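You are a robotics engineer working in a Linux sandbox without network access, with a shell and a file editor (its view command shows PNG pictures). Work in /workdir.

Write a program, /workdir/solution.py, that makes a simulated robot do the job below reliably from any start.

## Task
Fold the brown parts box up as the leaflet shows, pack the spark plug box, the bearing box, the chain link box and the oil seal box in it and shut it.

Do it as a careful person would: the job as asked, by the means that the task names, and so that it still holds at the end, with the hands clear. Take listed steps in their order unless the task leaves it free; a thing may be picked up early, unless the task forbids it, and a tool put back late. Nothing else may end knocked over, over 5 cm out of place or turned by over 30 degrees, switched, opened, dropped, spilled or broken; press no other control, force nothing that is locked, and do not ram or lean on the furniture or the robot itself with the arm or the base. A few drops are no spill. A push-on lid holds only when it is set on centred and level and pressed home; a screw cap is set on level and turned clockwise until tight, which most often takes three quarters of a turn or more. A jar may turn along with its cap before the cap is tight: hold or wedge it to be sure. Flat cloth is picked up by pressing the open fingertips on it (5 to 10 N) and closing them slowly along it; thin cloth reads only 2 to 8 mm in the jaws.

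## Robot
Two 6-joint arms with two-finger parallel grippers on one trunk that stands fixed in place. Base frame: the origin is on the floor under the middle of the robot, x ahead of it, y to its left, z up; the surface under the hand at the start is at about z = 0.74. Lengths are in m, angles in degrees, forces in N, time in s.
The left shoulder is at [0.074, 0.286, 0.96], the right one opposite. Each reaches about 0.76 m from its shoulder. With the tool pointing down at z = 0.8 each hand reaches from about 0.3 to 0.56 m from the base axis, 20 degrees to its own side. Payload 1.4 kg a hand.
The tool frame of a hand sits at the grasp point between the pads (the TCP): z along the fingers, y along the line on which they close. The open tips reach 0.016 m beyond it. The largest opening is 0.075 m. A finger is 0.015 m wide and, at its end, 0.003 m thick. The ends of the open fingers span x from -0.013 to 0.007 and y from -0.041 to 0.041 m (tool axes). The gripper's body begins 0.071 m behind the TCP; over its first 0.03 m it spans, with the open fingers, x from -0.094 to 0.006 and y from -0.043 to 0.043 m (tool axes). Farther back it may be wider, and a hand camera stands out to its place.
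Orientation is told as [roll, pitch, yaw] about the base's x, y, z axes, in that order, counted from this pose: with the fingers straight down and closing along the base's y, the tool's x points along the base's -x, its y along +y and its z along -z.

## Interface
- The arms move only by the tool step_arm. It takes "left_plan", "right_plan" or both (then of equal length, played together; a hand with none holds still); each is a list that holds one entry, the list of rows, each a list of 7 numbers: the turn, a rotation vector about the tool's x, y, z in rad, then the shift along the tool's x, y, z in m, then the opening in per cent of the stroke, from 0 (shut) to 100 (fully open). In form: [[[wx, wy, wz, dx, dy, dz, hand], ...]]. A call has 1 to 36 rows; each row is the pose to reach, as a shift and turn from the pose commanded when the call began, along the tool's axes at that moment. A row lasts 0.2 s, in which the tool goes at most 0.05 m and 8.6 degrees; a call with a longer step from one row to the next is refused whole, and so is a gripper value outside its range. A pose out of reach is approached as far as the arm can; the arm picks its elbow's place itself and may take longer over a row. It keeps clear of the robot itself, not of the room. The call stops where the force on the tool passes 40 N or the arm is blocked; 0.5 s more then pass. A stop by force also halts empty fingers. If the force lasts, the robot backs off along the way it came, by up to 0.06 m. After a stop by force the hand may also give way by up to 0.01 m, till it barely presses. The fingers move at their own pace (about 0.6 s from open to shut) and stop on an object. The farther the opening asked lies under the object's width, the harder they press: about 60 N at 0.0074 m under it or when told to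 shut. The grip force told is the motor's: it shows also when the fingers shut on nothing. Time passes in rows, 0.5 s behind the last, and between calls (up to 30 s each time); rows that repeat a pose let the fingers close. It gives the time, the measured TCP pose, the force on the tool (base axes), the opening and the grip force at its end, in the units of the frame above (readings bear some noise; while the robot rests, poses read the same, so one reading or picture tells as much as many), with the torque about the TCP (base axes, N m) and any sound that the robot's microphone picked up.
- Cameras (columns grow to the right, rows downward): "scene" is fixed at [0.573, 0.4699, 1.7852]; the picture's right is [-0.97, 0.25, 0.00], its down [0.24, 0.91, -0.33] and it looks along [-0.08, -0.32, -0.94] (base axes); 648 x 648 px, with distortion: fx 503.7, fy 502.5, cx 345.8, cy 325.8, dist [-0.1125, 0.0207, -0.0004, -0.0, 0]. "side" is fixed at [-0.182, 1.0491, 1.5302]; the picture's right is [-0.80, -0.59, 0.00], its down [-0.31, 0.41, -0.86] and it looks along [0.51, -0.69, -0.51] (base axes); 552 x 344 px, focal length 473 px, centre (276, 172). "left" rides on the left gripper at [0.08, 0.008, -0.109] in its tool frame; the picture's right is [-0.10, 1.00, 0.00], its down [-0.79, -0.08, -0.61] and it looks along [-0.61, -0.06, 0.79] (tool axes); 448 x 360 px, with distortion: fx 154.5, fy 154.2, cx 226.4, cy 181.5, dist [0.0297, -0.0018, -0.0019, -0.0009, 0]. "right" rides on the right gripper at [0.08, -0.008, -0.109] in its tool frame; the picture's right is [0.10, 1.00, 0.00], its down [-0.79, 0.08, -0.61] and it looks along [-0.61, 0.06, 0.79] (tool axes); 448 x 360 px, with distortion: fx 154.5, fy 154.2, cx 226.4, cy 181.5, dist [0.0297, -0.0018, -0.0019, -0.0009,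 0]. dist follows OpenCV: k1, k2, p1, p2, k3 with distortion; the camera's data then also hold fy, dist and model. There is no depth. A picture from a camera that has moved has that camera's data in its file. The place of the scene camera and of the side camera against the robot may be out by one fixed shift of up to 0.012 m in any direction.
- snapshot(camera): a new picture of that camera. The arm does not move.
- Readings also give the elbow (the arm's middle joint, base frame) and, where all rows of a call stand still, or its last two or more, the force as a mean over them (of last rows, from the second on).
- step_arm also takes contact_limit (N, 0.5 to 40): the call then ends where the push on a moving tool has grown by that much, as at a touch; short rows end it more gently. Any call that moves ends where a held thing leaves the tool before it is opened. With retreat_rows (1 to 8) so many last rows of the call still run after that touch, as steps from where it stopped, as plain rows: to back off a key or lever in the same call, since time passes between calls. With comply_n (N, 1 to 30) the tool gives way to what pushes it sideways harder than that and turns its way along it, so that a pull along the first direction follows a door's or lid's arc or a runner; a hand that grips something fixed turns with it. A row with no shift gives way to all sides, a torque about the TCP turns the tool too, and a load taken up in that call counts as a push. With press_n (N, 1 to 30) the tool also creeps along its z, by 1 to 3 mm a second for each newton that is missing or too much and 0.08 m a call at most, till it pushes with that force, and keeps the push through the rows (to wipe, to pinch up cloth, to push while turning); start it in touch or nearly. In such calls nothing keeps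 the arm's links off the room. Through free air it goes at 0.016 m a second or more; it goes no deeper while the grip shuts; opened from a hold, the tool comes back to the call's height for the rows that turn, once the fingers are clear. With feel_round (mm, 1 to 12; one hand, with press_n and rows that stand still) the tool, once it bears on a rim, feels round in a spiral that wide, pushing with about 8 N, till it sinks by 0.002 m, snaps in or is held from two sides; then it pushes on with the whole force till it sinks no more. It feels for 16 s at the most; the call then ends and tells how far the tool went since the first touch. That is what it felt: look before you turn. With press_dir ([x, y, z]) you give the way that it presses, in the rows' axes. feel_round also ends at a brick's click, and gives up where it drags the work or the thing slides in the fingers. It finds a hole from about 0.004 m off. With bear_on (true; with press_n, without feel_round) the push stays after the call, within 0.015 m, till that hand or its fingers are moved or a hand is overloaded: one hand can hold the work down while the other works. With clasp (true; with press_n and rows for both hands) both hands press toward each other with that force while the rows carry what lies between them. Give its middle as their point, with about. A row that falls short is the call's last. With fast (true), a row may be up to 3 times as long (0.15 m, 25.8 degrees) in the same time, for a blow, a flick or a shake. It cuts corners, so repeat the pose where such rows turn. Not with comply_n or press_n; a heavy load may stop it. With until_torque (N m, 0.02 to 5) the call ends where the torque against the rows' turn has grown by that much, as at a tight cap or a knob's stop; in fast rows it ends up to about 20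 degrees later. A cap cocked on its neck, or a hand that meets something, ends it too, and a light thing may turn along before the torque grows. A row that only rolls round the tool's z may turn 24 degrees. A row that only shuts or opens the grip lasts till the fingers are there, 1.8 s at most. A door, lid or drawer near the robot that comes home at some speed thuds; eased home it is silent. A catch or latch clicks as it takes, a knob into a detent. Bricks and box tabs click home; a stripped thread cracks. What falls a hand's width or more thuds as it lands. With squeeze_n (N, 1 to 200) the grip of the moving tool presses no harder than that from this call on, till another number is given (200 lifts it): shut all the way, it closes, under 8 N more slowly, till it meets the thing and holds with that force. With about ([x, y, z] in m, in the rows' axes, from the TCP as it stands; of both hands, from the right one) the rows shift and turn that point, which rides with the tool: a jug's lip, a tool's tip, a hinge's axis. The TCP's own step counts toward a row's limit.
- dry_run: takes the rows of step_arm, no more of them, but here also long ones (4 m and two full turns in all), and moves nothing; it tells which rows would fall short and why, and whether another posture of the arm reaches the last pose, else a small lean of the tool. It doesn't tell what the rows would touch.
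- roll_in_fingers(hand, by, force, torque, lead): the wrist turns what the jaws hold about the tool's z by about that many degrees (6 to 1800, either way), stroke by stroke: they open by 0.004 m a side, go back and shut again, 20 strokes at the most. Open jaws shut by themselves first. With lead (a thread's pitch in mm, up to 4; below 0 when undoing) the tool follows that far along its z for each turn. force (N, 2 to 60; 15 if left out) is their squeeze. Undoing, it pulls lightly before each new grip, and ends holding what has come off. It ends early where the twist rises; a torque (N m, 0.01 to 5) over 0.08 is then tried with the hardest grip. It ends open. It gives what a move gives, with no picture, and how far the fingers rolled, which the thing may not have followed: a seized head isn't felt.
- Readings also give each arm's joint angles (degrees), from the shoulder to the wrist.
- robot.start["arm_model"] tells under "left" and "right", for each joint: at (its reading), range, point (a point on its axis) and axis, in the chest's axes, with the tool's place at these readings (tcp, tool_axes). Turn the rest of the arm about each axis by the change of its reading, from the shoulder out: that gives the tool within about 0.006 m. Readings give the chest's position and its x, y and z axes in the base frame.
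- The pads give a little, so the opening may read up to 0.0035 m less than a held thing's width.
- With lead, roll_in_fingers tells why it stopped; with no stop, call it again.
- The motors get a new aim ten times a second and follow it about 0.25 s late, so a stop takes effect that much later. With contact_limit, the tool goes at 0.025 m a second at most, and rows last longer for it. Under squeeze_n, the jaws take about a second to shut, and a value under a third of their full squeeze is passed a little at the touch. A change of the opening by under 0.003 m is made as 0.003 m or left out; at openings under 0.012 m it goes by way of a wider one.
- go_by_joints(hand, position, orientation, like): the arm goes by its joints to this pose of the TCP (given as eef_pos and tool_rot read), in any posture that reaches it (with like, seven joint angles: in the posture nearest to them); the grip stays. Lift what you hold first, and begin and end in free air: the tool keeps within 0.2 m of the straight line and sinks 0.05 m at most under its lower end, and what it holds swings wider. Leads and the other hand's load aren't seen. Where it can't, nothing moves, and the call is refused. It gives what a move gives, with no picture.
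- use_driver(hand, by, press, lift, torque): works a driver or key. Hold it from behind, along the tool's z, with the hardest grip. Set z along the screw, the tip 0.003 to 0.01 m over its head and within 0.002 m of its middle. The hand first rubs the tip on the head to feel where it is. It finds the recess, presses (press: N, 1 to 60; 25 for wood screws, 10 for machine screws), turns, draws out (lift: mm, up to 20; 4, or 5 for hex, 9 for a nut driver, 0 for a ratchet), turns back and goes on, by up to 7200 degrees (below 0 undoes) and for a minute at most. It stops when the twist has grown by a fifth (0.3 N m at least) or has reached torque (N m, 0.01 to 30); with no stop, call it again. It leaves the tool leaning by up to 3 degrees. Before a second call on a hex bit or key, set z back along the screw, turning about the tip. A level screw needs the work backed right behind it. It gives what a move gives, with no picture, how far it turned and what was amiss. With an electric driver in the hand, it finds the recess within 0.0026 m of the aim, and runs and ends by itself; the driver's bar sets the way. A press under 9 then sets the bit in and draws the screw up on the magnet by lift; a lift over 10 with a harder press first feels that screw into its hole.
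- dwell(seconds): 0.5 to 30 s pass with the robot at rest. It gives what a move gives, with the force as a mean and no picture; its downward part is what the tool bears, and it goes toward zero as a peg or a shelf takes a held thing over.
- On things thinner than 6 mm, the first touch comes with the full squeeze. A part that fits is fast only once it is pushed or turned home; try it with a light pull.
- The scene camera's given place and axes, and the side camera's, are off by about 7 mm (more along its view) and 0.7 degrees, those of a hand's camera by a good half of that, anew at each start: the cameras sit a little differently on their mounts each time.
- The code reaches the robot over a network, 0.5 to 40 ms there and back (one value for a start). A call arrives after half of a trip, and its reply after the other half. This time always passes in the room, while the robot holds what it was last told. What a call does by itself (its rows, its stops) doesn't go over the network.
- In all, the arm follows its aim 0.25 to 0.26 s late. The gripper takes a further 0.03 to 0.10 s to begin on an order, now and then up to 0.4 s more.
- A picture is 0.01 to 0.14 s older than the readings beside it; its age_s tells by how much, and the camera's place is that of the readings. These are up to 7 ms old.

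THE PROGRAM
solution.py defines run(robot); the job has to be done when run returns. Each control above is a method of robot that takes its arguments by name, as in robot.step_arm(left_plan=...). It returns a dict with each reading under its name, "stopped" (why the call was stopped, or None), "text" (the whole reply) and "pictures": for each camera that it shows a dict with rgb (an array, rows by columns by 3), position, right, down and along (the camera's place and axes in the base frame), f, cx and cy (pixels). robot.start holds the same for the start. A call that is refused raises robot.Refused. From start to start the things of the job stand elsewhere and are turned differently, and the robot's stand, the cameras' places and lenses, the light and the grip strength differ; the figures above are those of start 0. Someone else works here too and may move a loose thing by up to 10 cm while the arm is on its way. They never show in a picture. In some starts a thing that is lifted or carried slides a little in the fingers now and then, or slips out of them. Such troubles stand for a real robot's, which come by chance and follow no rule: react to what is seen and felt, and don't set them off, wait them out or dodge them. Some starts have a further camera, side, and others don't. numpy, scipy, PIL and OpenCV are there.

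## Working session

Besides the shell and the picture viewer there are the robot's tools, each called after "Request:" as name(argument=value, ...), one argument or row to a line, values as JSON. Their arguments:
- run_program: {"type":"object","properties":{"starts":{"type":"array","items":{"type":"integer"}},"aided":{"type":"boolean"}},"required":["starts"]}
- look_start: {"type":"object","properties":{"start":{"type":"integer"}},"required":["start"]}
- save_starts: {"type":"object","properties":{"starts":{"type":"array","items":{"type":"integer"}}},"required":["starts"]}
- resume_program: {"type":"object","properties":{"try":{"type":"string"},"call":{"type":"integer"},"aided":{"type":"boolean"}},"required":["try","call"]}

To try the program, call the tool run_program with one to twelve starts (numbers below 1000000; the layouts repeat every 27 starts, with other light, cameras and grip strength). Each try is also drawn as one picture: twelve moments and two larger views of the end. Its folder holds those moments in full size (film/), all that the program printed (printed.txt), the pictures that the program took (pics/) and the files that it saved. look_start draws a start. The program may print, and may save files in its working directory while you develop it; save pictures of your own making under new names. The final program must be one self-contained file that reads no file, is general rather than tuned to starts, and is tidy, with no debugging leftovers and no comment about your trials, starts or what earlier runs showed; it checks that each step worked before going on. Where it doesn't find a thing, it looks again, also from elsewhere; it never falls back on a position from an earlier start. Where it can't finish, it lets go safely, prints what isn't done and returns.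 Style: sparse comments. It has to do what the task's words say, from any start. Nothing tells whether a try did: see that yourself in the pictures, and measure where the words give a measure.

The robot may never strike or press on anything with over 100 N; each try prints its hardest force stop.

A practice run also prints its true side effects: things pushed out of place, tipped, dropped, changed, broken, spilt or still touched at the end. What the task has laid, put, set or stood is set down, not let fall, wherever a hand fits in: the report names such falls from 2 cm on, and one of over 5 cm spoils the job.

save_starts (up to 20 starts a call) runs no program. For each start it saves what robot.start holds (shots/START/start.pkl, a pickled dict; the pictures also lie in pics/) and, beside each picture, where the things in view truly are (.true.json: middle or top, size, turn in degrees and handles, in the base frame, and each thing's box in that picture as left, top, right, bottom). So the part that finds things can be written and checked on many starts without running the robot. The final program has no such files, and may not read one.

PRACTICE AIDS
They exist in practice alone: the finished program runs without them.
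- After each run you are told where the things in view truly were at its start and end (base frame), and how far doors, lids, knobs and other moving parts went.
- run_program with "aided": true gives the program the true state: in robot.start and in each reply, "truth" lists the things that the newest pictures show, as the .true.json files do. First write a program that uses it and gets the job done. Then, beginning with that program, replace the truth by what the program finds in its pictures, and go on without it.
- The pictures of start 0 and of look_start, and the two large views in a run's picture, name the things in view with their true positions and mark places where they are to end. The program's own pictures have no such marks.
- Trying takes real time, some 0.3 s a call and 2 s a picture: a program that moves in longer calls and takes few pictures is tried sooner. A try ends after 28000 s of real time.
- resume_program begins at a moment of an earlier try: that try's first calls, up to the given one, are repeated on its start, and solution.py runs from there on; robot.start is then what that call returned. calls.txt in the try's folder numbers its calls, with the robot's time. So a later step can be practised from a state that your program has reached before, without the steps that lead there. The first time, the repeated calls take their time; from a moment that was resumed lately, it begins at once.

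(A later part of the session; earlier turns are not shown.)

```bash
cd /workdir; cat src/f_bench.py src/g_place.py
```

```text
from e_table import *  # build: drop

BOTH = (LEFT, RIGHT)
AHEAD = rot(Z, -90)
SWING = {"side": (0, 120), "front ear": (-50, 130), "back ear": (-50, 130), "front": (0, 96),
         "inner": (-4, 95), "back": (0, 96), "lid": (-10, 96), "wing": (-6, 130), "flap": (-6, 110)}
VIEWS = [(30, 20, 120, 10, 10, 0), (0, 20, 110, 30, 10, 80), (20, 40, 100, 40, 25, 0), (40, 70, 80, 5, 30, 0),
         (10, 110, 80, 25, 20, 30), (0, -10, 80, 8, 0, 70), (30, 0, 80, 30, 10, -25), (40, 215, 70, 45, 22, 0)]


def hand(side, out=0, back=0, turn=0):
    """Fingers down, the hand leaning out to its own side and back toward the robot, its camera turned outward."""
    return facing((-side * np.tan(np.radians(out)), np.tan(np.radians(back)), -1), rot(Z, side * turn) @ -Y)


def outside(*distances):
    d = np.stack(np.broadcast_arrays(*distances), -1)
    return norm(d.clip(0)) + d.max(-1).clip(None, 0)


def block_gap(T, size, points):
    x, y, z = np.moveaxis(apply(inv(T), points), -1, 0)
    return outside(np.abs(x) - size[0] / 2, np.abs(y) - size[1] / 2, np.where(z > size[2], z - size[2], -99))


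def apart(A, B):
    """How far the box's walls lie apart in two of its poses."""
    return norm(A[:2, 3] - B[:2, 3]) + 2 * abs(wrap(yaw_of(A) - yaw_of(B)))


def belied(picture, B, angles):
    """How many of the packed things show where the card would cover them, or the other way round."""
    eye, count = picture.T[:3, 3], 0
    for top, like in picture.contents:
        points = apply(B, top)
        covered = first_hit(frames_of(B, angles), eye, points)[1] < norm(points - eye)
        count += (np.where(covered, 1, -1) * picture.at(like, picture.project(points)) > 0.25).all()
    return count


def merits(pictures, B, angles):
    return vec(*[Edges(picture, frames_of(B, angles)).merit() - 25 * belied(picture, B, angles) for picture in pictures])


def scan(pictures, B, angles, name, tied=0):
    """The angles with one hinge as the pictures bear it out best; the back wall may be tied to turn against it."""
    def turned(a):
        return {**angles, "back": np.clip(angles["back"] - tied * (a - angles[name]), -3, 96), name: a}

    def best(trials):
        return max(trials, key=lambda a: merits(pictures, B, turned(a)).sum() - min(1.5, abs(a - angles[name]) / 12))

    coarse = best([angles[name], *range(*SWING[name if name in SWING else name[0]], 5)])
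    return turned(best(coarse + np.arange(-3, 4, 1.5)))


def fit_box(pictures, B, angles, unsure, loose):
    """The box's pose and angles from a rough pose; the unsure hinges are searched all through their swing."""
    for picture in pictures:
        picture.correct(np.zeros(6))
    B, _ = align(pictures[:1], B, angles, (2, 5), reaches=(5, 3, 2))
    for picture in pictures[1:]:
        align([picture], B, angles, reaches=(6, 3))
        near, change = merits([picture], B, angles), picture.change
        picture.correct(np.zeros(6))
        align([picture], B, angles, reaches=(20, 12, 6, 3))
        if merits([picture], B, angles) < near:
            picture.correct(change)
    B, angles = align(pictures, B, angles, (1, 2), dict.fromkeys(loose, 2), (4, 2))
    for name in unsure * min(2, len(unsure)):
        angles = scan(pictures, B, angles, name)
        if name == "lid":
            angles = scan(pictures, B, angles, name, tied=0.72)
    B, angles = align(pictures, B, angles, (1, 2), dict.fromkeys(unsure, 1.5), (3, 2))
    return merits(pictures, B, angles).clip(0).sum(), B, angles


class Bench(Rig):
    """What is known of the table: the box's pose B and its hinges' angles, and the things round it."""

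    def __init__(self, robot):
        super().__init__(robot)
        self.angles = {name: 0.0 for name in HINGES if name != "top"}
        self.fixed, self.laid, self.packed = set(), set(), {}
        data = robot.start["pictures"]["scene"]
        self.scene, self.casts = camera_pose(data), {}
        picture = self.picture(data=data)
        self.find_blank(picture)
        self.survey(picture)

    def find_blank(self, picture):
        self.B, _ = find_card(picture, flat_pose(450, 150, 0), self.angles, (200, 280), 180)

    def way(self, point, R, tip=TIP, opening=None, push=(0, 0, 0), speed=150):
        """A way given in the box frame."""
        turn = self.B[:3, :3]
        return Way(apply(self.B, point), turn @ R, tip, opening, turn @ vec(*push), speed)

    def go(self, side, *ways, **options):
        self.move({side: ways}, **options)

    def here(self, side, tip=TIP):
        return apply(inv(self.B), self.arms[side].tip(tip))

    def park(self, *sides, farther=0):
        for s in sides:
            way = Way((240 - farther / 3, -s * (350 + farther), 950), AHEAD @ hand(s, 0, 0, 20))
            if norm(self.arms[s].tip() - way.point) > 25:
                self.travel(s, way)

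    def picture(self, side=None, data=None):
        """A picture from one hand's camera or else the scene camera, with the robot masked."""
        own = self.arms.get(side)
        camera = own.name if own else "scene"
        data = data or self.call("snapshot", camera=camera)["pictures"][camera]
        picture = Picture(data, own.now @ own.mount, (1.5, 3), own.tip()) if own else Picture(data, self.scene, (0.02, 0.5))
        picture.cast = self.casts.get(side, 0)
        for arm in self.arms.values():
            if arm is not own:
                picture.hide_spheres(arm.bulk(arm.q, arm.width))
        if own:
            for part in (finger_points(own.width, (-1,)), finger_points(own.width, (1,)), corners((-94, -60, -105), (6, 60, -68))):
                picture.hide_hull(apply(own.now, part))
        else:
            picture.contents = [(top, cv2.dilate(likeness(picture, name), np.ones((5, 5)))) for name, top in self.packed.items()]
        return picture

    def now(self, *names):
        return {name: self.angles[name] for name in names}

    def look(self, *sides, expect=None):
        return self.locate([self.picture(side) for side in (None, *sides)], expect or {})

    def locate(self, pictures, *guesses):
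        """Finds the box anew; a guess holds likely angles of the hinges that have moved."""
        fits = []
        for guess in guesses:
            angles, unsure = {**self.angles, **guess}, list(guess)
            loose = [name for name, angle in angles.items() if angle and name not in self.fixed]
            fits.append(fit_box(pictures, self.B, angles, unsure, loose))
            found, _ = find_card(pictures[0], self.B, fits[-1][2], 120, 40)
            if apart(found, fits[-1][1]) > 7:
                fits.append(fit_box(pictures, found, angles, unsure, loose))
        merit, B, angles = max(fits, key=lambda fit: fit[0])
        if merit < 12:
            raise Failed("the box isn't seen")
        self.B, self.angles = B, angles
        return pictures

    def survey(self, picture):
        """Finds the things round the box in a scene picture."""
        self.edge, self.rag = find_table_edge(picture), find_rag(picture)
        self.leaflet, _ = find_leaflet(picture)
        seen = picture.robot.copy()
        for name, T in fold(self.angles).items():
            picture.hide_hull(apply(self.B @ T, [(x, y, 0) for x, y in PANELS[name][3]]))
        self.board, _ = find_board(picture)
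        picture.robot = seen
        found = {name: find_item(picture, name, self.floor) for name in ITEMS if name not in self.packed}
        self.items = {name: item for name, item in found.items() if item}

    def floor(self, x, y):
        point = vec(x, y, TABLE)
        if block_gap(self.board, (*BOARD, BOARD_THICK), point) < 0:
            return TABLE + BOARD_THICK
        return TABLE + THICK * (beyond(PANELS["bottom"][3], apply(inv(self.B), point)) < 0)

    def clearance(self, points):
        x, y, z = np.moveaxis(apply(inv(self.leaflet), points), -1, 0)
        gaps = [outside(z * sin(LEAFLET_LEAN) - x * cos(LEAFLET_LEAN), np.abs(y) - LEAFLET[1] / 2, z - LEAFLET[0]),
                norm(points - self.rag[:3]) - self.rag[3], block_gap(self.board, (*BOARD, BOARD_THICK), points)]
        return np.min(gaps + [block_gap(T, size, points) for T, size in self.items.values() if T[2, 3] != TABLE + THICK], 0)

    def card_gap(self, spheres):
        return min(slab_gap(spheres, self.B @ T, PANELS[name][3], 0, THICK) for name, T in fold(self.angles).items())

    def room(self, spheres):
        return min(super().room(spheres), (self.clearance(spheres[:, :3]) - spheres[:, 3]).min(), self.card_gap(spheres))

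    def free(self, side, way):
        q, miss, _ = self.arms[side].solve(way.point, way.R)
        return miss < 3 and self.room(self.arms[side].bulk(q, STROKE)) > 20

    def sight(self, side):
        """The hand camera's picture of the blank with its true pose fitted, if the blank shows well in it."""
        picture = self.picture(side)
        picture.shift_by(self.B @ inv(find_card(picture, self.B, self.angles, 60, 12)[0]))
        picture.slack = (8, 40)
        align([picture], self.B, self.angles, reaches=(14, 9, 5, 3, 2))
        clear = Edges(picture, frames_of(self.B, self.angles)).find(2)
        return picture if len(clear) > 80 and clear.mean() > 0.42 else None

    def fit_arms(self, sights, seen):
        """Fits the joints' offsets and the blank's place to sights (side, joint angles, camera pose in the box frame)."""
        def misses(u):
            self.B, rows = flat_pose(*u[:3]), [(u[:3] - place_of(seen)) / (20, 20, 2)]
            for s, own in zip(BOTH, u[3:].reshape(2, 9)):
                self.arms[s].offset, self.arms[s].shift = own[:6], own[6:]
                rows.append(own / np.repeat((3, 12), (6, 3)))
            for s, q, camera in sights:
                arm = self.arms[s]
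                E = inv(pose(None, arm.shift) @ arm.fk(q + arm.offset) @ arm.mount) @ self.B @ camera
                E = arm.mount @ E @ inv(arm.mount)
                rows += [1.2 * rotvec(E[:3, :3]), 0.7 * (apply(E, TIP) - TIP)]
            return np.concatenate(rows)

        u = np.r_[self.B[:2, 3], yaw_of(seen) + wrap(yaw_of(self.B) - yaw_of(seen)),
                  *[np.r_[self.arms[s].offset, self.arms[s].shift] for s in BOTH]]
        misses(least_squares(misses, u, loss="soft_l1", f_scale=1.5, max_nfev=12).x)

    def fit_scene(self, picture, B):
        """Fits the scene camera's pose to the flat blank, which truly lies at B."""
        picture.believed, picture.slack = camera_pose(picture.data), (0.7, 15)
        picture.shift_by(B @ inv(self.B))
        align([picture], B, self.angles, reaches=(8, 5, 3, 2, 2))
        self.scene, self.B = picture.T, B
        self.casts[None] = picture.cast = colour_cast(picture, B)
        self.survey(picture)

    def calibrate(self, views):
        """Measures how the hands and the scene camera truly lie, by looking at the flat blank."""
        self.park(*BOTH)
        self.look()
        seen, sights = self.B, []
        before = [(arm, arm.offset, arm.shift) for arm in self.arms.values()]
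        for s in BOTH:
            arm, shots = self.arms[s], []
            for x, y, z, *posture in views:
                middle = np.minimum(self.B[:3, 3], (470, 170 - s * 60, TABLE))
                way = Way(np.minimum(middle + AHEAD @ (s * x, y, z), (635, 999, 999)), AHEAD @ hand(s, *posture), opening=STROKE)
                if not self.free(s, way):
                    continue
                self.travel(s, way)
                picture = self.sight(s)
                if picture:
                    shots.append((picture.data, arm.width))
                    self.casts[s] = colour_cast(picture, self.B)
                    sights.append((s, arm.q, inv(self.B) @ picture.T))
                    if len(shots) in (1, 3, 6):
                        arm.mount = fit_mount(arm.told_mount, shots)
                    self.fit_arms(sights, seen)
            self.park(s)
        fitted, self.B = self.B, seen
        picture, = self.look()
        if apart(self.B, seen) > 4 or min(sum(sight[0] == s for sight in sights) for s in BOTH) < (len(views) + 1) // 2:
            for arm, offset, shift in before:
                arm.offset, arm.shift = offset, shift
            raise Failed("the blank wasn't seen well, or has moved")
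        self.fit_scene(picture, fitted)
from f_bench import *  # build: drop

# The left hand leads, because the board with the small boxes is in the right one's way.
LEAD, HELP = LEFT, RIGHT
TCP = vec(0, 0, 0)
TOOL = np.vstack([FINGER, HAND, (-43, 0, -205, 50)])


def probes(sides, *postures):
    """Postures (x toward the hand's own side, y, z, its lean, how much the lean matters) of these hands in the box frame."""
    return [(s, (s * x, y, z), hand(s, *lean), weight) for s in sides for x, y, z, lean, weight in postures]


ON_LID, ON_WING = (0, 198, 3, (28, 22), 0.5), (91, 205, 18, (-5, 20), 0.3)
WORK = {
    "side": [*probes(BOTH, (160, 0, 3, (8,), 3), (158, 0, 10, (28, 6), 1)),
             *probes([HELP], (60, 0, 3, (32, 10), 1)), *probes([LEAD], (10, 0, 3, (22, 10), 1))],
    "front ear": probes(BOTH, (110, -120, 20, (32, 15, -10), 0.5), (35, 45, 3, (18, 10), 1)),
    "front": [*probes([LEAD], (55, -195, 20, (16, 16, 90), 1), (55, -40, 20, (16, 3, 90), 3), (55, -68, 10, (16, -14, 90), 1),
                      (96, 0, 15, (0, -3), 1)),
              *probes([HELP], (39, 22, 3, (23, 3, 30), 3), (122, 0, 35, (28, 6), 1))],
    "back ear": probes(BOTH, (110, 125, 20, (32,), 0.5), (55, 80, 33, (8,), 1), (35, -30, 3, (18, 10), 1)),
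    "back": [*probes([LEAD], (96, 0, 15, (0, 40), 1), (96, 35, 65, (0, -10), 1), (148, 205, 4, (48, 12), 0.3), (156, 200, 55, (48, 12), 0.3)),
             *probes([HELP], (35, -35, 3, (22, 15, 45), 1))],
    "pack": probes([RIGHT], (-55, 22, 10, (20, 0, 90), 3), (-35, -32, 10, (20, 0, 90), 3)),
    "wing": [*probes(BOTH, (160, 205, 20, (42, 20), 0.5), (124, 205, 4, (42, 20), 0.5), ON_LID), *probes([LEAD], ON_WING)],
    "flap": [*probes([LEAD], (58, 299, 4, (55, 22), 0.7), (110, 299, 20, (55, 22), 0.2)), *probes([HELP], ON_LID, ON_WING)],
    "shut": [*probes([LEAD], (120, 208, 20, (55, 15), 0.5), (25, 38, 78, (38,), 1)),
             *probes([HELP], (97, -45, 52, (55, 10), 1), (0, -100, 80, (35, 20, 90), 1), ON_WING)],
}


class Mover(Bench):
    """Finds a place where the hands can do a piece of work on the box, and slides the box there."""

    def card_spheres(self, margin):
        points = carry(frames_of(np.eye(4), self.angles), RIM_PANEL, RIM)[::4]
        return np.c_[points, np.full(len(points), margin)]

    def crowding(self, places, spheres, hands=False):
        """For each place (x, y, yaw), how badly these spheres of the box frame would lack room."""
        x, y, yaw = np.array(places, float).T[..., None]
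        a, b, z, r = spheres.T
        points = np.dstack(np.broadcast_arrays(x + a * cos(yaw) - b * sin(yaw), y + a * sin(yaw) + b * cos(yaw), z + TABLE))
        body = np.maximum(points[..., 0] - 175, points[..., 2] - 890) if hands else np.inf
        return (r - np.minimum(self.clearance(points), body)).max(1).clip(0)

    def strain(self, place, work, starts):
        """How far the arms would fall short of a work's postures, or lack room in them, with the box at this place."""
        B, total = flat_pose(*place), 0
        for i, (side, point, R, weight) in enumerate(WORK[work]):
            arm = self.arms[side]
            starts[work, i], miss, lean = arm.solve(apply(B, point), B[:3, :3] @ R, TIP, starts.get((work, i)))
            spheres = arm.bulk(starts[work, i])[2 * len(FINGER):]
            lack = (spheres[:, 3] + 18 - self.clearance(spheres[:, :3])).max().clip(0)
            total += miss ** 2 + weight * (lean / 3) ** 2 + lack ** 2 / 8
        return total

    def better_place(self, works, slack):
        """The best place for the first work, with some regard to the later ones, unless the present one is nearly as good."""
        shares, card, starts = {**dict.fromkeys(works, 0.15), works[0]: 1}, self.card_spheres(14), {}
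        tools = {work: np.vstack([np.c_[(TOOL[:, :3] - TIP) @ R.T + point, TOOL[:, 3] + 6] for _, point, R, _ in WORK[work]]) for work in works}

        def costs(places, allowed=0):
            x, y, yaw = places.T
            lacks = [(1, self.crowding(places, card)), (1, self.edge + 62 - x)]
            lacks += [(share, self.crowding(places, tools[work], True)) for work, share in shares.items()]
            if "pack" in shares:
                # The raised lid must not hang over the small boxes.
                lacks.append((shares["pack"], self.crowding(places, card * (1, 1, 0, 0) + (0, 0, 42, 32))))
            oddness = (wrap(yaw + 90) / 10) ** 2 + (y / 100) ** 2 + ((x - 390) / 80) ** 2
            return oddness + sum(share * (lack - allowed).clip(0) ** 2 / 4 for share, lack in lacks)

        def cost(place, limit=np.inf, allowed=0):
            total = costs(place[None], allowed)[0]
            for work, share in shares.items():
                total += share * self.strain(place, work, starts) if total < limit else 0
            return total

        needed, least = cost(place_of(self.B), allowed=7) - slack, np.inf
        if needed <= 0:
            return None
        starts.clear()
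        for yaw, x in itertools.product((-90, -80, -100, -70, -110), range(280, 520, 20)):
            places = np.array([(x, y, yaw) for y in range(-40, 300, 8)], float)
            place = places[costs(places).argmin()]
            if (total := cost(place, least)) < least:
                least, best = total, place
        for size in (16, 16, 16, 8, 8, 4):
            for step in itertools.product((0, -size, size), (0, -size, size), (0, -size / 4, size / 4)):
                if (total := cost(best + step, least)) < least - 0.3:
                    least, best = total, best + step
        return best if least < needed else None

    def track_to(self, place):
        """Places through which the box slides to the given one, clear of what lies round it."""
        start = vec(*self.B[:2, 3], place[2] - wrap(place[2] - yaw_of(self.B)))
        line = np.linspace(start, place, int(max(norm((place - start) * (1, 1, 3.5)) / 25, 1)) + 1)
        grid = np.array(list(itertools.product(np.arange(-120, 121, 10.0), repeat=2)))
        card, hops = self.card_spheres(45), norm(grid[:, None] - grid) ** 2
        cost, came = np.where(norm(grid) == 0, 0, np.inf), []
        for x, y, yaw in line[1:]:
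            places = np.c_[grid + (x, y), np.full(len(grid), yaw)]
            came.append((cost + hops).argmin(1))
            lack = self.crowding(places, card)
            cost = (cost + hops).min(1) + lack ** 2 + 30 * (lack - 31).clip(0) ** 2 + 5 * (self.edge + 50 - places[:, 0]).clip(0) ** 2
        k = norm(grid).argmin()
        for point, source in zip(line[:0:-1], came[::-1]):
            point[:2] += grid[k]
            k = source[k]
        return line

    def drag(self, track):
        """Slides the flat blank along the first part of a track, under a fingertip of each hand."""
        track = track[np.abs(track[:, 2] - track[0, 2]) <= 50]
        across = rot(Z, -track[:, 2].mean()) @ Y
        R, spots = {s: AHEAD @ hand(s, 15, 10) for s in BOTH}, {}
        for s in BOTH:
            spots[s] = THICK * Z + min((-s * r * across for r in (120, 110, 85)),
                                       key=lambda p: max(-8, min(beyond(panel[3], p) for panel in PANELS.values())))

        def at(s, place, up=0, **options):
            return Way(apply(flat_pose(*place), spots[s]) + up * Z, R[s], **options)

        for s in BOTH:
            self.travel(s, at(s, track[0], 60, opening=0))
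        self.stay(*BOTH)
        self.move({s: [at(s, track[0], 10), at(s, track[0], speed=40), at(s, track[0], push=-10 * Z)] for s in BOTH})
        pull = dict.fromkeys(BOTH, 8)
        for s in BOTH:
            spots[s][2] = self.here(s)[2]
        for a, b in zip(track, track[1:]):
            ahead = {s: unit(at(s, b).point - at(s, a).point) for s in BOTH}
            self.move({s: [at(s, b, push=pull[s] * ahead[s] - 8 * Z, speed=100)] for s in BOTH})
            pull = {s: np.clip(pull[s] + 0.7 * self.arms[s].lacking(at(s, b), ahead[s]), 2, 16) for s in BOTH}
        self.move({s: [at(s, b, push=pull[s] * ahead[s] - 8 * Z), at(s, b, push=-8 * Z), at(s, b), at(s, b, 70)] for s in BOTH})
        self.B = flat_pose(*track[-1])
        self.look(*BOTH)

    def stay(self, *sides, expect=None):
        """Looks once more before the hands come down."""
        before = self.B
        self.look(*sides, expect=expect)
        if apart(before, self.B) > 20:
            raise Failed("the box has moved")

    def pinch(self, side, way, what):
        self.go(side, *[way] * 5, squeeze_n=45)
        if not 0.8 < self.arms[side].width < 7:
            raise Failed(f"the {what} isn't in the fingers")

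    def take_wall(self, R):
        """Grips a side wall from above, and gives the point that is held."""
        grip = vec(LEAD * 96.5, -35 if self.angles["lid"] > 15 else 0, 39 if self.packed else 31.5)
        self.park(HELP)
        self.travel(LEAD, self.way(grip + 65 * Z, R, TCP, 32))
        self.stay(LEAD)
        wall = turn_about(*hinge(("side", LEAD)), self.angles["side", LEAD] - 90)
        self.go(LEAD, *[self.way(apply(wall, grip + up * Z), wall[:3, :3] @ R, TCP, speed=100) for up in (40, 0)])
        self.pinch(LEAD, self.way(grip, R, TCP, 0), "side wall")
        return grip

    def leave_wall(self, grip, R):
        self.go(LEAD, *[self.way(grip + up * Z, R, TCP, 30) for up in (0, 0, 70)], squeeze_n=200)

    def shift(self, track):
        R, ways = hand(LEAD, 0, 8), []
        grip = self.take_wall(R)
        for place in track[1:]:
            self.B = flat_pose(*place)
            ways.append(self.way(grip, R, TCP, speed=100))
        self.go(LEAD, *ways)
        self.leave_wall(grip, R)
        self.look(LEAD)

    def place(self, *works, slack=10):
        for strokes in range(9):
            goal = self.better_place(works, slack + 2 * strokes)
            if goal is None:
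                return
            if self.angles["side", LEAD] > 60:
                self.shift(self.track_to(goal))
            else:
                self.drag(self.track_to(goal))
        raise Failed("the box won't go to its place")
```

```bash
cd /workdir; cat src/h_fold.py src/i_shut.py src/j_run.py
```

```text
from g_place import *  # build: drop

between = np.interp


def touch(angles, name, x, y, R, tip=TIP, opening=0):
    """Where the tip is when the fingers touch a panel's outer face at (x, y), and the way they push."""
    T = fold(angles)[name]
    point = apply(T, (x, y, 0))
    fingers = apply(inv(T), (finger_points(opening) - tip) @ R.T + point)
    return point - T[:3, 2] * fingers[beyond(PANELS[name][3], fingers) < 0.5, 2].max(initial=0), T[:3, 2]


class Folder(Mover):
    """Puts the walls up. Each crease is bent well past its angle, because the card springs back."""

    def pushing(self, angles, name, x, y, R, force, gap=0, speed=70, lowest=3):
        point, normal = touch({**self.angles, **angles}, name, x, y, R)
        point -= gap * normal
        return self.way((*point[:2], max(point[2], lowest)), R, opening=0, push=force * normal, speed=speed)

    def hold(self, side, spot, lean, force, inward=0):
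        """One hand holds the box down while the other, already near its work, looks at it."""
        point, R = vec(side * spot[0], spot[1], THICK), hand(side, *lean)
        self.travel(side, self.way(point - 70 * R[:, 2], R, opening=0))
        self.stay(-side)
        self.go(side, self.way(point + 10 * Z, R), self.way(point, R, speed=40), self.way(point, R, push=-0.6 * force * Z))
        down = np.clip(1.6 * force - self.arms[side].force[2], 0.6 * force, 1.3 * force)
        self.go(side, *[self.way(point, R, push=(-side * k * inward, 0, -down)) for k in (0, 1)])
        self.look(-side)

    def steer(self, side, *legs):
        """Moves along legs of ways, each shifted to make up for how far the tip had strayed."""
        shift = np.zeros(3)
        for ways in legs:
            self.go(side, *[Way(way.point + shift, way.R, way.tip, way.opening, way.push, way.speed) for way in ways])
            shift += 0.7 * (ways[-1].point - self.arms[side].tip(ways[-1].tip))
            shift *= min(1, 14 / norm(shift))

    def back_off(self, side, by=85):
        T = self.arms[side].jacobian(self.arms[side].goal)[0]
        self.go(side, *[Way(apply(T, TIP) - d * T[:3, 2], T[:3, :3]) for d in (0, by)])

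    def start_side(self, s):
        """Pries a flat side up by pushing hard on its edge, so that friction lifts it."""
        R, u, root = hand(s, 8), s * X, vec(s * 96.5, 0, 0)
        tip = TIP + (0, 15 * np.sign(R[:, 1] @ u), 0)

        def at(reach, up, push=(0, 0, 0), speed=150):
            return self.way(root + reach * u + up * Z, R, tip, 30, push, speed)

        self.go(s, at(61, 20), at(60, 6, speed=50), at(60, 0, -7 * Z, 25), at(51.5, 0, -7 * u - 4 * Z, 20), at(51.5, 0, -3 * u - 12 * Z))
        z = self.here(s, tip)[2]
        ways = [at(51.5, z, -26 * u - 14 * Z)]
        for a in range(0, 41, 5):
            push = -26 * min(1, 1.3 - a / 70) * (u * cos(a / 2) + Z * sin(a / 2)) + min(2.5, a / 5) * (Z * cos(a) - u * sin(a))
            ways.append(at(51.5 * cos(a), z + 51.5 * sin(a), push, 20))
        self.go(s, *ways)
        x, _, z = self.here(s, tip) - root
        self.go(s, at(s * x, z), at(s * x + 4, z + 2), at(62, 0.7 * z))

    def fold_side(self, name):
        s, R = name[1], hand(name[1], 28, 6)
        self.place("side", "front ear", "front")
        self.travel(s, self.way((s * 170, 0, 70), hand(s, 8), opening=30))
        self.hold(-s, *(((60, 0), (32, 10)) if self.angles["side", -s] < 30 else ((10, 0), (22, 10))), 32, 8)
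        for _ in range(3):
            if self.angles[name] < 9:
                self.start_side(s)
                self.look(s, expect={name: 15})
        if self.angles[name] < 9:
            raise Failed("the side won't come off the table")
        first = max(20, int(self.angles[name]))
        self.go(s, self.way((s * 160, 0, 22), R, opening=0), self.way((s * 156, 0, 8), R),
                *[self.pushing({name: a}, name, s * 138, 0, R, 4, speed=50) for a in (*range(first, 178, 10), 178)])
        self.wait(1.5)
        self.go(s, *[self.pushing({name: a}, name, s * 140, 0, R, 0) for a in (120, 100, 80, 65)], self.way((s * 140, 0, 80), R))
        self.back_off(-s)
        self.look(s, expect={name: 86, ("front ear", s): -35, ("back ear", s): -35})

    def fold_ear(self, name):
        s, front = name[1], name[0] == "front ear"

        def at(a, force=1.2, speed=70):
            marks = (0, 45, 90, 150)
            R = hand(s, between(a, marks, (32, 20, 8, 3)))
            if front:
                R = hand(s, between(a, marks, (32, 25, 12, 5)), between(a, (0, 45, 110, 150), (15, 28, 28, 15)),
                         between(a, (0, 60, 120), (-10, -30, 0)))
            y = between(a, (30, 90), (120, 113))
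            return self.pushing({name: a}, name, s * between(a, (30, 90), (113, 128)), -y if front else y, R, force, speed=speed)

        self.place(*(("front ear", "front") if front else ("back ear", "back", "pack")))
        first = min(self.angles[name], 75) - 15
        self.travel(s, at(first, 0).backed(70))
        self.hold(-s, (35, 45 if front else -30), (18, 10), 16)
        self.steer(s, [at(first, 0, 120), *map(at, np.arange(first + 15, 110, 15))], *[[at(a)] for a in (115, 130, 145, 160, 160)])
        self.wait(3)
        self.note("ear", ("left" if s < 0 else "right",))  # build: drop
        ways = [at(a, 0, 100) for a in range(145, 60, -15)]
        self.go(s, *ways, ways[-1].moved(60 * Z))
        self.back_off(-s)
        self.look(s, expect={name: 88})

    def tip_over(self, name):
        """Tips the box on the hinge of a flat wall, so that the table gives the crease its first bend."""
        sense, angle, R = (-1, 60, hand(LEAD, 0, -3)) if name == "front" else (1, 50, hand(LEAD, 0, 40))

        def at(a, down):
            T = turn_about(-sense * X, sense * 71.6 * Y, a)
            return self.way(apply(T, grip), T[:3, :3] @ R, TCP, push=-down * Z)

        for least in (14, 11, 8):
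            grip = self.take_wall(R)
            self.go(LEAD, *[at(a, 3) for a in np.linspace(0, angle, 8)[1:]])
            self.wait(2)
            self.go(LEAD, *[at(a, 1) for a in np.linspace(angle, 0, 8)[1:]])
            self.leave_wall(grip, R)
            self.look(LEAD, expect={name: 16})
            if self.angles[name] > least:
                return
        raise Failed(f"the {name} wall stays flat")

    def press_in(self, part, spot, lean, angle):
        """Pushes the two sides, or the two wings, toward each other."""
        def at(s, a, force=0):
            return self.pushing({(part, s): a}, (part, s), s * spot[0], spot[1], hand(s, *lean), force)

        for s in BOTH:
            self.travel(s, at(s, 62).moved(55 * Z))
        self.stay(*BOTH)
        self.move({s: [at(s, 62), at(s, 85, 1), *[at(s, angle, 3)] * 4, at(s, 66), at(s, 66).moved(55 * Z)] for s in BOTH})

    def roll_front(self):
        """Stands the front wall up, rolls it over the ears and pinches its tabs home."""
        s, x, R = LEAD, LEAD * 55, hand(LEAD, 16, 3, 90)

        def fingertip(opening, which=1):
            return TIP + (0, which * np.sign(R[1, 1]) * (opening / 2 + 0.7), 0)

        def edge(a, force=3, off=0, up=0):
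            R, down = hand(s, 16, between(a, (40, 90), (16, 3)), 90), between(a, (15, 90), (12, 18))
            point = on_card({**self.angles, "front": a}, "inner", x, -184) + down * R[:, 2] + (0, -off - 1.5 - 0.12 * down, up)
            return self.way(point, R, opening=0, push=force * vec(0, 1, cos(a)), speed=70)

        def over(a, force):
            top, opening = between(a, (0, 40, 90), (0, 26, 72)), min(60, 10 + a)
            point, normal = touch({"front": 88, "top": top, "inner": a - top}, "inner", x, -167.4, R, fingertip(opening), opening)
            return self.way(point, R, fingertip(opening), opening, force * normal, 60)

        def astride(a, force=3, off=0, back=42, opening=STROKE):
            point = on_card({"front": a}, "front", x, -113, off)
            return self.way(point, hand(s, 16, back, 90), fingertip(opening, -1), opening, force * vec(0, sin(a), cos(a)), 70)

        def down(a):
            along, normal = vec(0, sin(a), cos(a)), vec(0, cos(a), -sin(a))
            point = (x, -65, 53) + 44 * along - 1.5 * normal
            opening = np.clip(point[1] + 79, 12, 60)
            return self.way(point, R, fingertip(opening), opening, 4 * normal + 3 * along, 50)

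        self.place("front")
        if self.angles["front"] < 8:
            self.tip_over("front")
        # With the sides upright, the ears lie level under the front wall's top.
        self.press_in("side", (138, 0), (28, 6), 96)
        self.angles.update({("side", side): 88.0 for side in BOTH})
        bent, first = self.angles["inner"] > 25, self.angles["front"]
        self.travel(s, astride(first, 0, 10).backed(60) if bent else edge(first, 0, 12, 55))
        self.hold(HELP, (39, 22), (23, 3, 30), 28)
        if bent:
            self.go(s, astride(first, 0, 10).backed(35), astride(first, 0, 10), *map(astride, np.linspace(first, 90, 5)),
                    astride(90, back=25, opening=58), astride(90, back=8, opening=48))
        else:
            self.go(s, edge(first, 0, 12, 30), edge(first, 0, 12), *map(edge, np.linspace(first, 90, 9)))
            self.angles["front"] = 52.0
            self.go(s, *[over(a, 3) for a in (30, 45, 60, 60)])
            self.go(s, *[over(a, 4) for a in (75, 88, 88)], down(90))
        self.angles["inner"] = 52.0
        for leg in ((105,), (120, 135), (150, 160), (170, 180)):
            self.go(s, *map(down, leg))
            self.spoil("roll", leg)  # build: drop
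        for rock in (0, -8, -13, -17, 0, 8, -8, -15, -20):
            self.go(s, *[self.way((x, -68.5, 10), rot(X, rock) @ R, opening=0)] * 4)
            if self.clicks > 1:
                break
        log("   rock", rock)  # build: drop
        self.go(s, *[self.way((x, -68.5, 10), R, opening=opening) for opening in (0, 0, 0, 30, 30)], self.way((x, -68, 95), R))
        self.back_off(HELP)
        if self.clicks < 2:
            raise Failed("the front wall's tabs haven't clicked home")

    def seat_front(self):
        s, R, top = LEAD, hand(LEAD, 8, -6), vec(LEAD * 20, -66.5, 55)
        self.fixed = {"front", "inner", *itertools.product(("side", "front ear"), BOTH)}
        self.angles.update(dict.fromkeys(self.fixed, 90.0))
        self.park(HELP)
        self.travel(s, self.way(top + 45 * Z, R, opening=0))
        self.stay(s)
        self.go(s, self.way(top + 6 * Z, R), self.way(top, R, speed=40), *[self.way(top, R, push=-16 * Z)] * 2)
        self.back_off(s, 50)
        self.note("seated", ("left",))  # build: drop
        self.seated = True

    def raise_back(self):
        s, R = LEAD, hand(LEAD, 48, 12)

        def at(a, force, lid=0, gap=0):
            return self.pushing({"back": a, "lid": lid}, ("wing", s), s * 116, 200, R, force, gap, 100, 11)

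        self.place("back", "pack")
        if self.angles["back"] < 8:
            self.tip_over("back")
        outward = s * self.B[:3, 0]
        self.travel(s, at(self.angles["back"], 0, gap=6).moved(40 * outward + 50 * Z))
        self.hold(HELP, (35, -35), (22, 15, 45), 18)
        first = self.angles["back"]
        under = at(first, 0, gap=6)
        self.go(s, under.moved(32 * outward), under, *[at(a, 2.5) for a in np.linspace(first, 90, 9)], at(90, 2.5, 8))
        self.look(s, expect={"back": 88, "lid": 6})
        raised = self.angles["back"] > 70
        ways = [at(a, 0) for a in (80, 65, 50, 35)]
        self.go(s, *ways, ways[-1].moved(45 * outward))
        self.back_off(HELP)
        self.angles["lid"] = 0.0
        self.look(s, expect={"back": 35})
        self.raised = raised
from h_fold import *  # build: drop

SLOTS = {"bearing box": (-50, 22), "spark plug box": (-33, -32), "chain link box": (10, 41), "oil seal box": (49, -19)}
LID_STATES = [{"back": 88, "lid": 93, "flap": 86}] + [{"back": back, "lid": lid, "flap": 57} for back, lid in ((48, 40), (35, 8), (12, 38))]


def top_face(T, size, share=1):
    return apply(T, [(x, y, size[2]) for x, y in rectangle(*share * size[:2])])


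class Packer(Folder):
    def grasp_for(self, T, size):
        """The tool's axes in an item's frame that the arm reaches best, both there and in the box."""
        arm, options = self.arms[RIGHT], []
        for turn in range(0, 360, 90 if size[1] - size[0] < 1 else 180):
            for lean in (20, 10, 0):
                R = rot(Z, turn - 90) @ hand(RIGHT, lean, 0, 90)
                q, miss, off = arm.solve(apply(T, 5 * Z), T[:3, :3] @ R)
                lack = max(0, 8 - self.card_gap(arm.bulk(q, size[0] + 24)[2 * len(FINGER):]))
                options.append((3 * miss + off + lack + abs(lean - 18) * 0.15, R, lean))
        return min(options, key=lambda option: option[0])[1:]

    def pack(self, name):
        s, arm = RIGHT, self.arms[RIGHT]
        self.place("pack")
        self.park(LEFT)
        if name not in self.items:
            raise Failed(f"the {name} isn't seen")
        for _ in range(4):
            T, size = self.items[name]
            R, lean = self.grasp_for(T, size)
            self.travel(s, Way(apply(T, 65 * Z), T[:3, :3] @ R, opening=min(STROKE, size[0] + 24)))
            self.items[name] = find_item(self.picture(s), name, self.floor, T[:3, 3])
            if not self.items[name]:
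                del self.items[name]
                raise Failed(f"the {name} isn't where it was")
            if norm(self.items[name][0][:3, 3] - T[:3, 3]) < 15:
                break
        T, size = self.items.pop(name)
        self.laid.discard(name)
        R, lean = self.grasp_for(T, size)
        self.source = grip = Way(apply(T, 5 * Z), T[:3, :3] @ R, speed=60)
        self.travel(s, grip.moved(60 * Z))
        self.go(s, grip.moved(30 * Z), grip)
        grip.opening = 0
        self.go(s, *[grip] * 6, squeeze_n=12)
        if abs(arm.width - size[0] + 1) > 5:
            raise Failed(f"the {name} isn't in the fingers")

        def slot(up=0):
            return self.way((*SLOTS[name], THICK + 5 + up), hand(s, lean, 0, 90))

        arm.load = size[1] / 2 + 5
        self.go(s, grip.moved(90 * Z))
        self.travel(s, slot(95))
        self.stay(s)
        if abs(arm.width - size[0] + 1) > 5:
            arm.load = 0
            raise Failed(f"the {name} has left the fingers")
        self.set_down(slot())
        self.laid.add(name)
        self.items[name] = find_item(self.picture(s), name, self.floor, slot().point)
        self.note_packed()

    def set_down(self, way):
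        arm = self.arms[RIGHT]

        def at(up, **options):
            return Way(way.point + up * Z, way.R, **options)

        self.go(RIGHT, at(85), at(17), at(0, speed=40), at(0, push=-3 * Z))
        arm.load = 0
        self.go(RIGHT, *[at(0, opening=arm.width + 9)] * 3, at(80, speed=100))
        self.go(RIGHT, at(80, opening=STROKE), squeeze_n=200)

    def note_packed(self):
        """Counts the items as packed that were set down clear of where the wings and the flap come in."""
        for name, item in list(self.items.items()):
            if item and (name in self.laid or self.attempt > 1):
                x, y, _ = apply(inv(self.B), top_face(*item)).T
                if np.abs(x).max() < 87 and -54 < y.min() and y.max() < 68:
                    self.packed[name] = apply(inv(self.B), top_face(*item, 0.4))
            if not item or name in self.packed:
                del self.items[name]

    def follow(self, side, at, legs, force, most):
        """Pushes along legs of angles, each time as much harder as the tip had lagged behind."""
        for leg in legs:
            self.go(side, *[at(a, force) for a in leg])
            way = at(leg[-1], 1)
            force = np.clip(force + 0.8 * self.arms[side].lacking(way, way.push), 0.1, most)

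    def lift_onto(self, side, way):
        """Where the lid lies too low for a finger to get under it, the other hand lifts it by its wing meanwhile."""
        s = -side

        def at(a, opening, up=0, inward=0):
            T = fold({**self.angles, "back": a})
            point, R = apply(T["wing", s], (s * 124, 200, MID)), T["lid"][:3, :3]
            return self.way(point + R @ (-s * inward, 0, up), R @ hand(s, -5, 20), TCP, opening, speed=100)

        if on_card(self.angles, "lid", 0, 205)[2] > 45 or self.angles["wing", s] < 70:
            return
        self.travel(s, at(self.angles["back"], 32, 55))
        self.stay(s)
        first = self.angles["back"]
        self.go(s, at(first, 32, 35), at(first, 32))
        self.pinch(s, at(first, 0), "wing")
        self.go(s, *[at(a, 0) for a in np.linspace(first, 24, 4)])
        self.go(side, way)
        self.angles["back"] = last = max(first, 13)
        self.go(s, at(last, 0))
        # In leaving, the outer finger leans the wing inward again, or it would land on the side wall.
        self.go(s, *[at(last, 30, *by) for by in ((0, 0), (0, 0), (3, 27), (3, 27), (60, 27))], squeeze_n=200)

    def crease(self, name):
        """One hand presses the lid flat while the other bends the flap or a wing over."""
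        flap = name == "flap"
        s = LEAD if flap else name[1]

        def at(a, force):
            x, y, R = 124, 205, hand(s, between(a, (30, 120), (42, 25)), 20)
            if flap:
                x, y = 58, between(a, (20, 70), ((299, 305, 293, 299)[self.attempt], 294))
                R = hand(s, between(a, (30, 90), (55, 45)), between(a, (0, 60), (22, 12)))
            return self.pushing({"back": 0, "lid": 0, name: a}, name, s * x, y, R, force, lowest=4)

        def press(a, up=0, force=0):
            return self.way(on_card({"back": a}, "lid", 0, 195, -THICK - up), hand(-s, 28, 22), opening=0, push=-force * Z, speed=80)

        self.place(*(("flap", "shut") if flap else ("wing", "flap", "shut")), slack=6)
        outward = s * self.B[:3, 0]
        self.travel(s, at(0, 0).moved((54 if flap else 38) * outward + 20 * Z))
        self.lift_onto(s, at(0, 0))
        self.travel(-s, press(self.angles["back"], 45))
        self.stay(-s, expect=self.now("back"))
        first = self.angles["back"]
        self.go(s, at(0, 0))
        self.go(-s, press(first, 10), *map(press, np.linspace(first, 0, 5)), press(0, force=15))
        if flap:
            self.follow(s, at, [(20, 35), (45, 60), (70, 80, 90), (100,), (108, 108)], 6, 11)
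        else:
            self.follow(s, at, [(40, 50, 60), (70, 85, 100), (115, 130, 145), (160, 170, 176)], 5, 14)
            self.go(s, *[at(176, 14)] * 2)
        ways = [at(a, 0) for a in (range(93, 40, -15) if flap else range(161, 80, -15))]
        self.go(s, *ways, ways[-1].moved(40 * outward + 30 * Z))
        self.go(-s, press(0), press(0, 70))
        self.look(s, expect={name: 55 if flap else 95, "back": 3})

    def ajar(self):
        return 180 - self.angles["back"] - self.angles["lid"]

    def on_lid(self, ajar, force, along=0, reach=45, gap=0, speed=60):
        way = self.pushing({"back": 87, "lid": 93 - ajar}, "lid", LEAD * 25, 122.7 + reach, hand(LEAD, 38), force, gap, speed)
        way.push = way.push + along * self.B[:3, 1]
        return way

    def check_wings(self):
        self.look(*BOTH, expect={"back": 90, "lid": 60})
        if not 15 < self.ajar() < 43:
            raise Failed("the wings haven't gone in")

    def bring_over(self):
        """Swings the lid over until its wings are in, while the other hand holds the box down by a wall."""
        s, wall, Rw = LEAD, vec(HELP * 83, -45, 49), hand(HELP, 55, 10)

        def at(a, force, gap=0):
            R, back = hand(s, between(a, (90, 152, 175), (55, 38, 15)), between(a, (10, 80), (15, 0))), min(a - bent, 90)
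            # A lid that has been bent before would curl up if it were pushed near its end.
            y = between(a, (35, 80, 135, 152), (180, 180, 180, 213) if bent > 15 else (208, 240, 240, 213))
            return self.pushing({"back": back, "lid": a - back}, "lid", s * between(back, (60, 90), (78, 15)), y, R, force, gap, 80)

        self.place("shut", slack=4 + 20 * self.attempt)
        if self.attempt:
            self.press_in("wing", (126, 200), (56, 15), 125)
            self.look(*BOTH, expect=self.now("back", "lid"))
        bent, outward = max(0, self.angles["lid"]), s * self.B[:3, 0]
        behind = at(max(180 - self.ajar(), 13), 0, 4 + bent / 4)
        self.travel(s, behind.moved(45 * outward + 5 * Z))
        self.lift_onto(s, behind)
        self.travel(HELP, self.way(wall + (HELP * 10, 0, 30), Rw, opening=0))
        self.stay(HELP, expect=self.now("back"))
        first = 180 - self.ajar()
        self.go(HELP, self.way(wall + 5 * Z, Rw, speed=60), self.way(wall, Rw, push=-26 * Z))
        self.go(s, at(first, 0, 4 + bent / 4), *[at(a, between(a, (80, 100), (1.5, 2))) for a in np.arange(first, 135, 10)])
        self.spoil("over")  # build: drop
        self.follow(s, at, [(138, 145), (152,)], 2.5, 8)
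        self.check_wings()
        self.go(s, *[self.on_lid(30, 150 / r, 80 / r, r) for r in (75, 60, 45)], self.on_lid(30, 3.5))
        self.go(HELP, *[self.way(wall + by, Rw) for by in (0, (HELP * 18, -3, 12), (HELP * 50, -15, 23))])
        self.check_wings()

    def tuck(self):
        """Carries the flap's edge in over the front wall with a finger, and lowers the lid onto it."""
        R, ajar, inside = hand(HELP, 35, 20, 90), self.ajar(), -55 + 2 * self.attempt

        def edge(a, force=0, off=0):
            _, y, z = on_card({"back": 87, "lid": 93 - ajar, "flap": a}, "flap", 0, 301)
            return self.way((0, min(y - off, inside), max(z - 6, 62)), R, push=(0, force, -0.2 * force), speed=60)

        def holding(z, force):
            return self.way((0, inside, z), R, push=force * Y, speed=40)

        bends = np.linspace(np.clip(self.angles["flap"], 40, 65), ajar + 78, 5)
        self.travel(HELP, edge(bends[0], off=24))
        self.move({LEAD: [self.on_lid(30, 3.5 + 0.6 * k, -0.4 * k) for k in range(5)], HELP: [edge(a, 1.2 * k) for k, a in enumerate(bends)]})
        self.spoil("tuck")  # build: drop
        force = 4.5
        for ajar, press, z in ((28, 6, 66), (25, 8, 61)):
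            self.move({LEAD: [self.on_lid(ajar, press, -2, speed=20)], HELP: [holding(z, force)]})
            force = np.clip(force + 0.8 * self.arms[HELP].lacking(holding(z, 0), self.B[:3, 1]), 2, 10)
        self.note("held")  # build: drop
        self.move({LEAD: [self.on_lid(a, press, -2, speed=20) for a, press in ((25, 8), (19, 14), (13, 17))],
                   HELP: [holding(z, force) for z in (61, 59, 58)]})
        self.note("down")  # build: drop
        self.move({LEAD: [self.on_lid(13, 12)] * 3, HELP: [self.way(p, R) for p in ((0, inside - 4, 62), (0, -80, 68), (HELP * 10, -85, 105))]})

    def shut(self):
        self.creased = True
        if self.ajar() > 20:
            self.bring_over()
            self.tuck()
        else:
            self.travel(LEAD, self.on_lid(self.ajar(), 0, gap=40))
            self.stay(LEAD)
        self.note("alone")  # build: drop
        self.follow(LEAD, lambda a, force: self.on_lid(a, force, speed=30), [(7,), (2,), (2, 2)], 9, 22)
        self.note("pressed")  # build: drop
        self.go(LEAD, self.on_lid(0, 0), self.on_lid(0, 0, gap=15), *[self.on_lid(0, 0, reach=115, gap=gap) for gap in (30, 0)],
                *[self.on_lid(0, 6 + 3 * self.attempt, reach=115)] * 4)
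        self.note("home")  # build: drop
        self.back_off(LEAD, 70)
        self.park(*BOTH)
        self.inspect(*LID_STATES)
        if self.ajar() > 6:
            raise Failed("the lid has sprung up")
from i_shut import *  # build: drop

SIDE_NAMES = {LEFT: "left", RIGHT: "right"}
LOOKOUTS = [(55, 0, 150, 8), (135, -20, 140, 15), (150, -50, 170, 10)]


class Job(Packer):
    sighted = calibrated = seated = raised = creased = False

    def first_sight(self):
        self.park(*BOTH)
        picture = self.picture()
        self.find_blank(picture)
        self.fit_scene(picture, self.B)
        self.calibrate(VIEWS[:3])
        self.sighted = True

    def prepare(self):
        self.place("side", "front ear", "front", slack=6)
        self.calibrate(VIEWS)
        self.calibrated = True

    def steps(self):
        """Each step of the job: its name, whether it is done, how it may leave the hinges if it fails, and how it is done."""
        def bend(what, name, least, action, *also):
            side = "" if name in SWING else SIDE_NAMES[name[1]] + " "
            return f"fold the {side}{what}", self.creased or self.angles[name] > least, [self.now(*also, name)], action, name

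        return [("find the blank", self.sighted, [{}], self.first_sight),
                ("lay the blank ready", self.calibrated, [{}], self.prepare),
                *[bend("side", ("side", s), 72, self.fold_side) for s in (LEAD, HELP)],
                *[bend("front ear", ("front ear", s), 74, self.fold_ear) for s in BOTH],
                ("lock the front wall", self.clicks > 1, [self.now("front", "inner"), {"front": 52, "inner": 52}], self.roll_front),
                ("press the front wall home", self.seated, [{}], self.seat_front),
                *[bend("back ear", ("back ear", s), 74, self.fold_ear) for s in BOTH],
                ("raise the back wall", self.raised, [self.now("back")], self.raise_back),
                *[(f"pack the {name}", name in self.packed, [{}], self.pack, name) for name in SLOTS],
                *[bend("wing", ("wing", s), 82, self.crease, "back") for s in (LEAD, HELP)],
                bend("lid's flap", "flap", 40, self.crease, "back"),
                ("shut the lid", self.ajar() <= 6, LID_STATES, self.shut)]

    def inspect(self, *guesses):
        """Looks at the box with the arms out of the way, and then with each hand from above or aside."""
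        pictures = self.locate([self.picture()], *guesses)
        for s in BOTH if self.sighted else ():
            ways = [self.way((s * x, y, z), hand(s, out, 5, 80), opening=STROKE) for x, y, z, out in LOOKOUTS]
            for way in [way for way in ways if self.free(s, way)][:1]:
                self.travel(s, way)
                pictures.append(self.picture(s))
                self.park(s)
        return self.locate(pictures, self.now(*guesses[0]), *guesses)

    def withdraw(self, side):
        """Puts back what the hand carries, lets go and draws back."""
        arm = self.arms[side]
        if arm.load:
            self.travel(side, self.source.moved(90 * Z))
            self.set_down(self.source)
        arm.load = 0
        way = Way(arm.tip(), arm.now[:3, :3], speed=80)
        if way.point[2] < TABLE + 160:
            way.opening = arm.width + 14 if arm.width > arm.opening + 1.5 else None
            self.go(side, way, way, way.backed(45), way.backed(45).moved(45 * Z))
        self.go(side, Way(arm.tip(), arm.now[:3, :3]), squeeze_n=200)

    def clear_hands(self):
        with suppress(Failed):
            self.move({s: [Way(arm.tip(), arm.now[:3, :3])] for s, arm in self.arms.items()})
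        for action, side in itertools.product((self.withdraw, self.park), (RIGHT, LEFT)):
            with suppress(Failed):
                action(side)

    def recover(self, guesses):
        for _ in range(3):
            self.clear_hands()
            with suppress(Failed):
                for s in BOTH:
                    self.jump(s, self.arms[s].goal)
                self.survey(self.inspect(*guesses)[0])
                return self.note_packed()

    def work(self):
        """Does the first step that isn't done until all are; gives the names of those left undone."""
        tries = Counter()
        while True:
            left = [step for step in self.steps() if not step[1]]
            if self.ajar() <= 6:
                return []
            if tries[left[0][0]] == 4:
                return [step[0] for step in left]
            name, _, guesses, action, *arguments = left[0]
            self.attempt = tries[name]
            tries[name] += 1
            self.begin(name)  # build: drop
            try:
                action(*arguments)
            except Failed as trouble:
                print(f"{name}: {trouble}")
                self.recover(guesses)


def run(robot):
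    job = Job(robot)
    undone = job.work()
    job.clear_hands()
    if undone:
        print("Not done:", "; ".join(undone))
```

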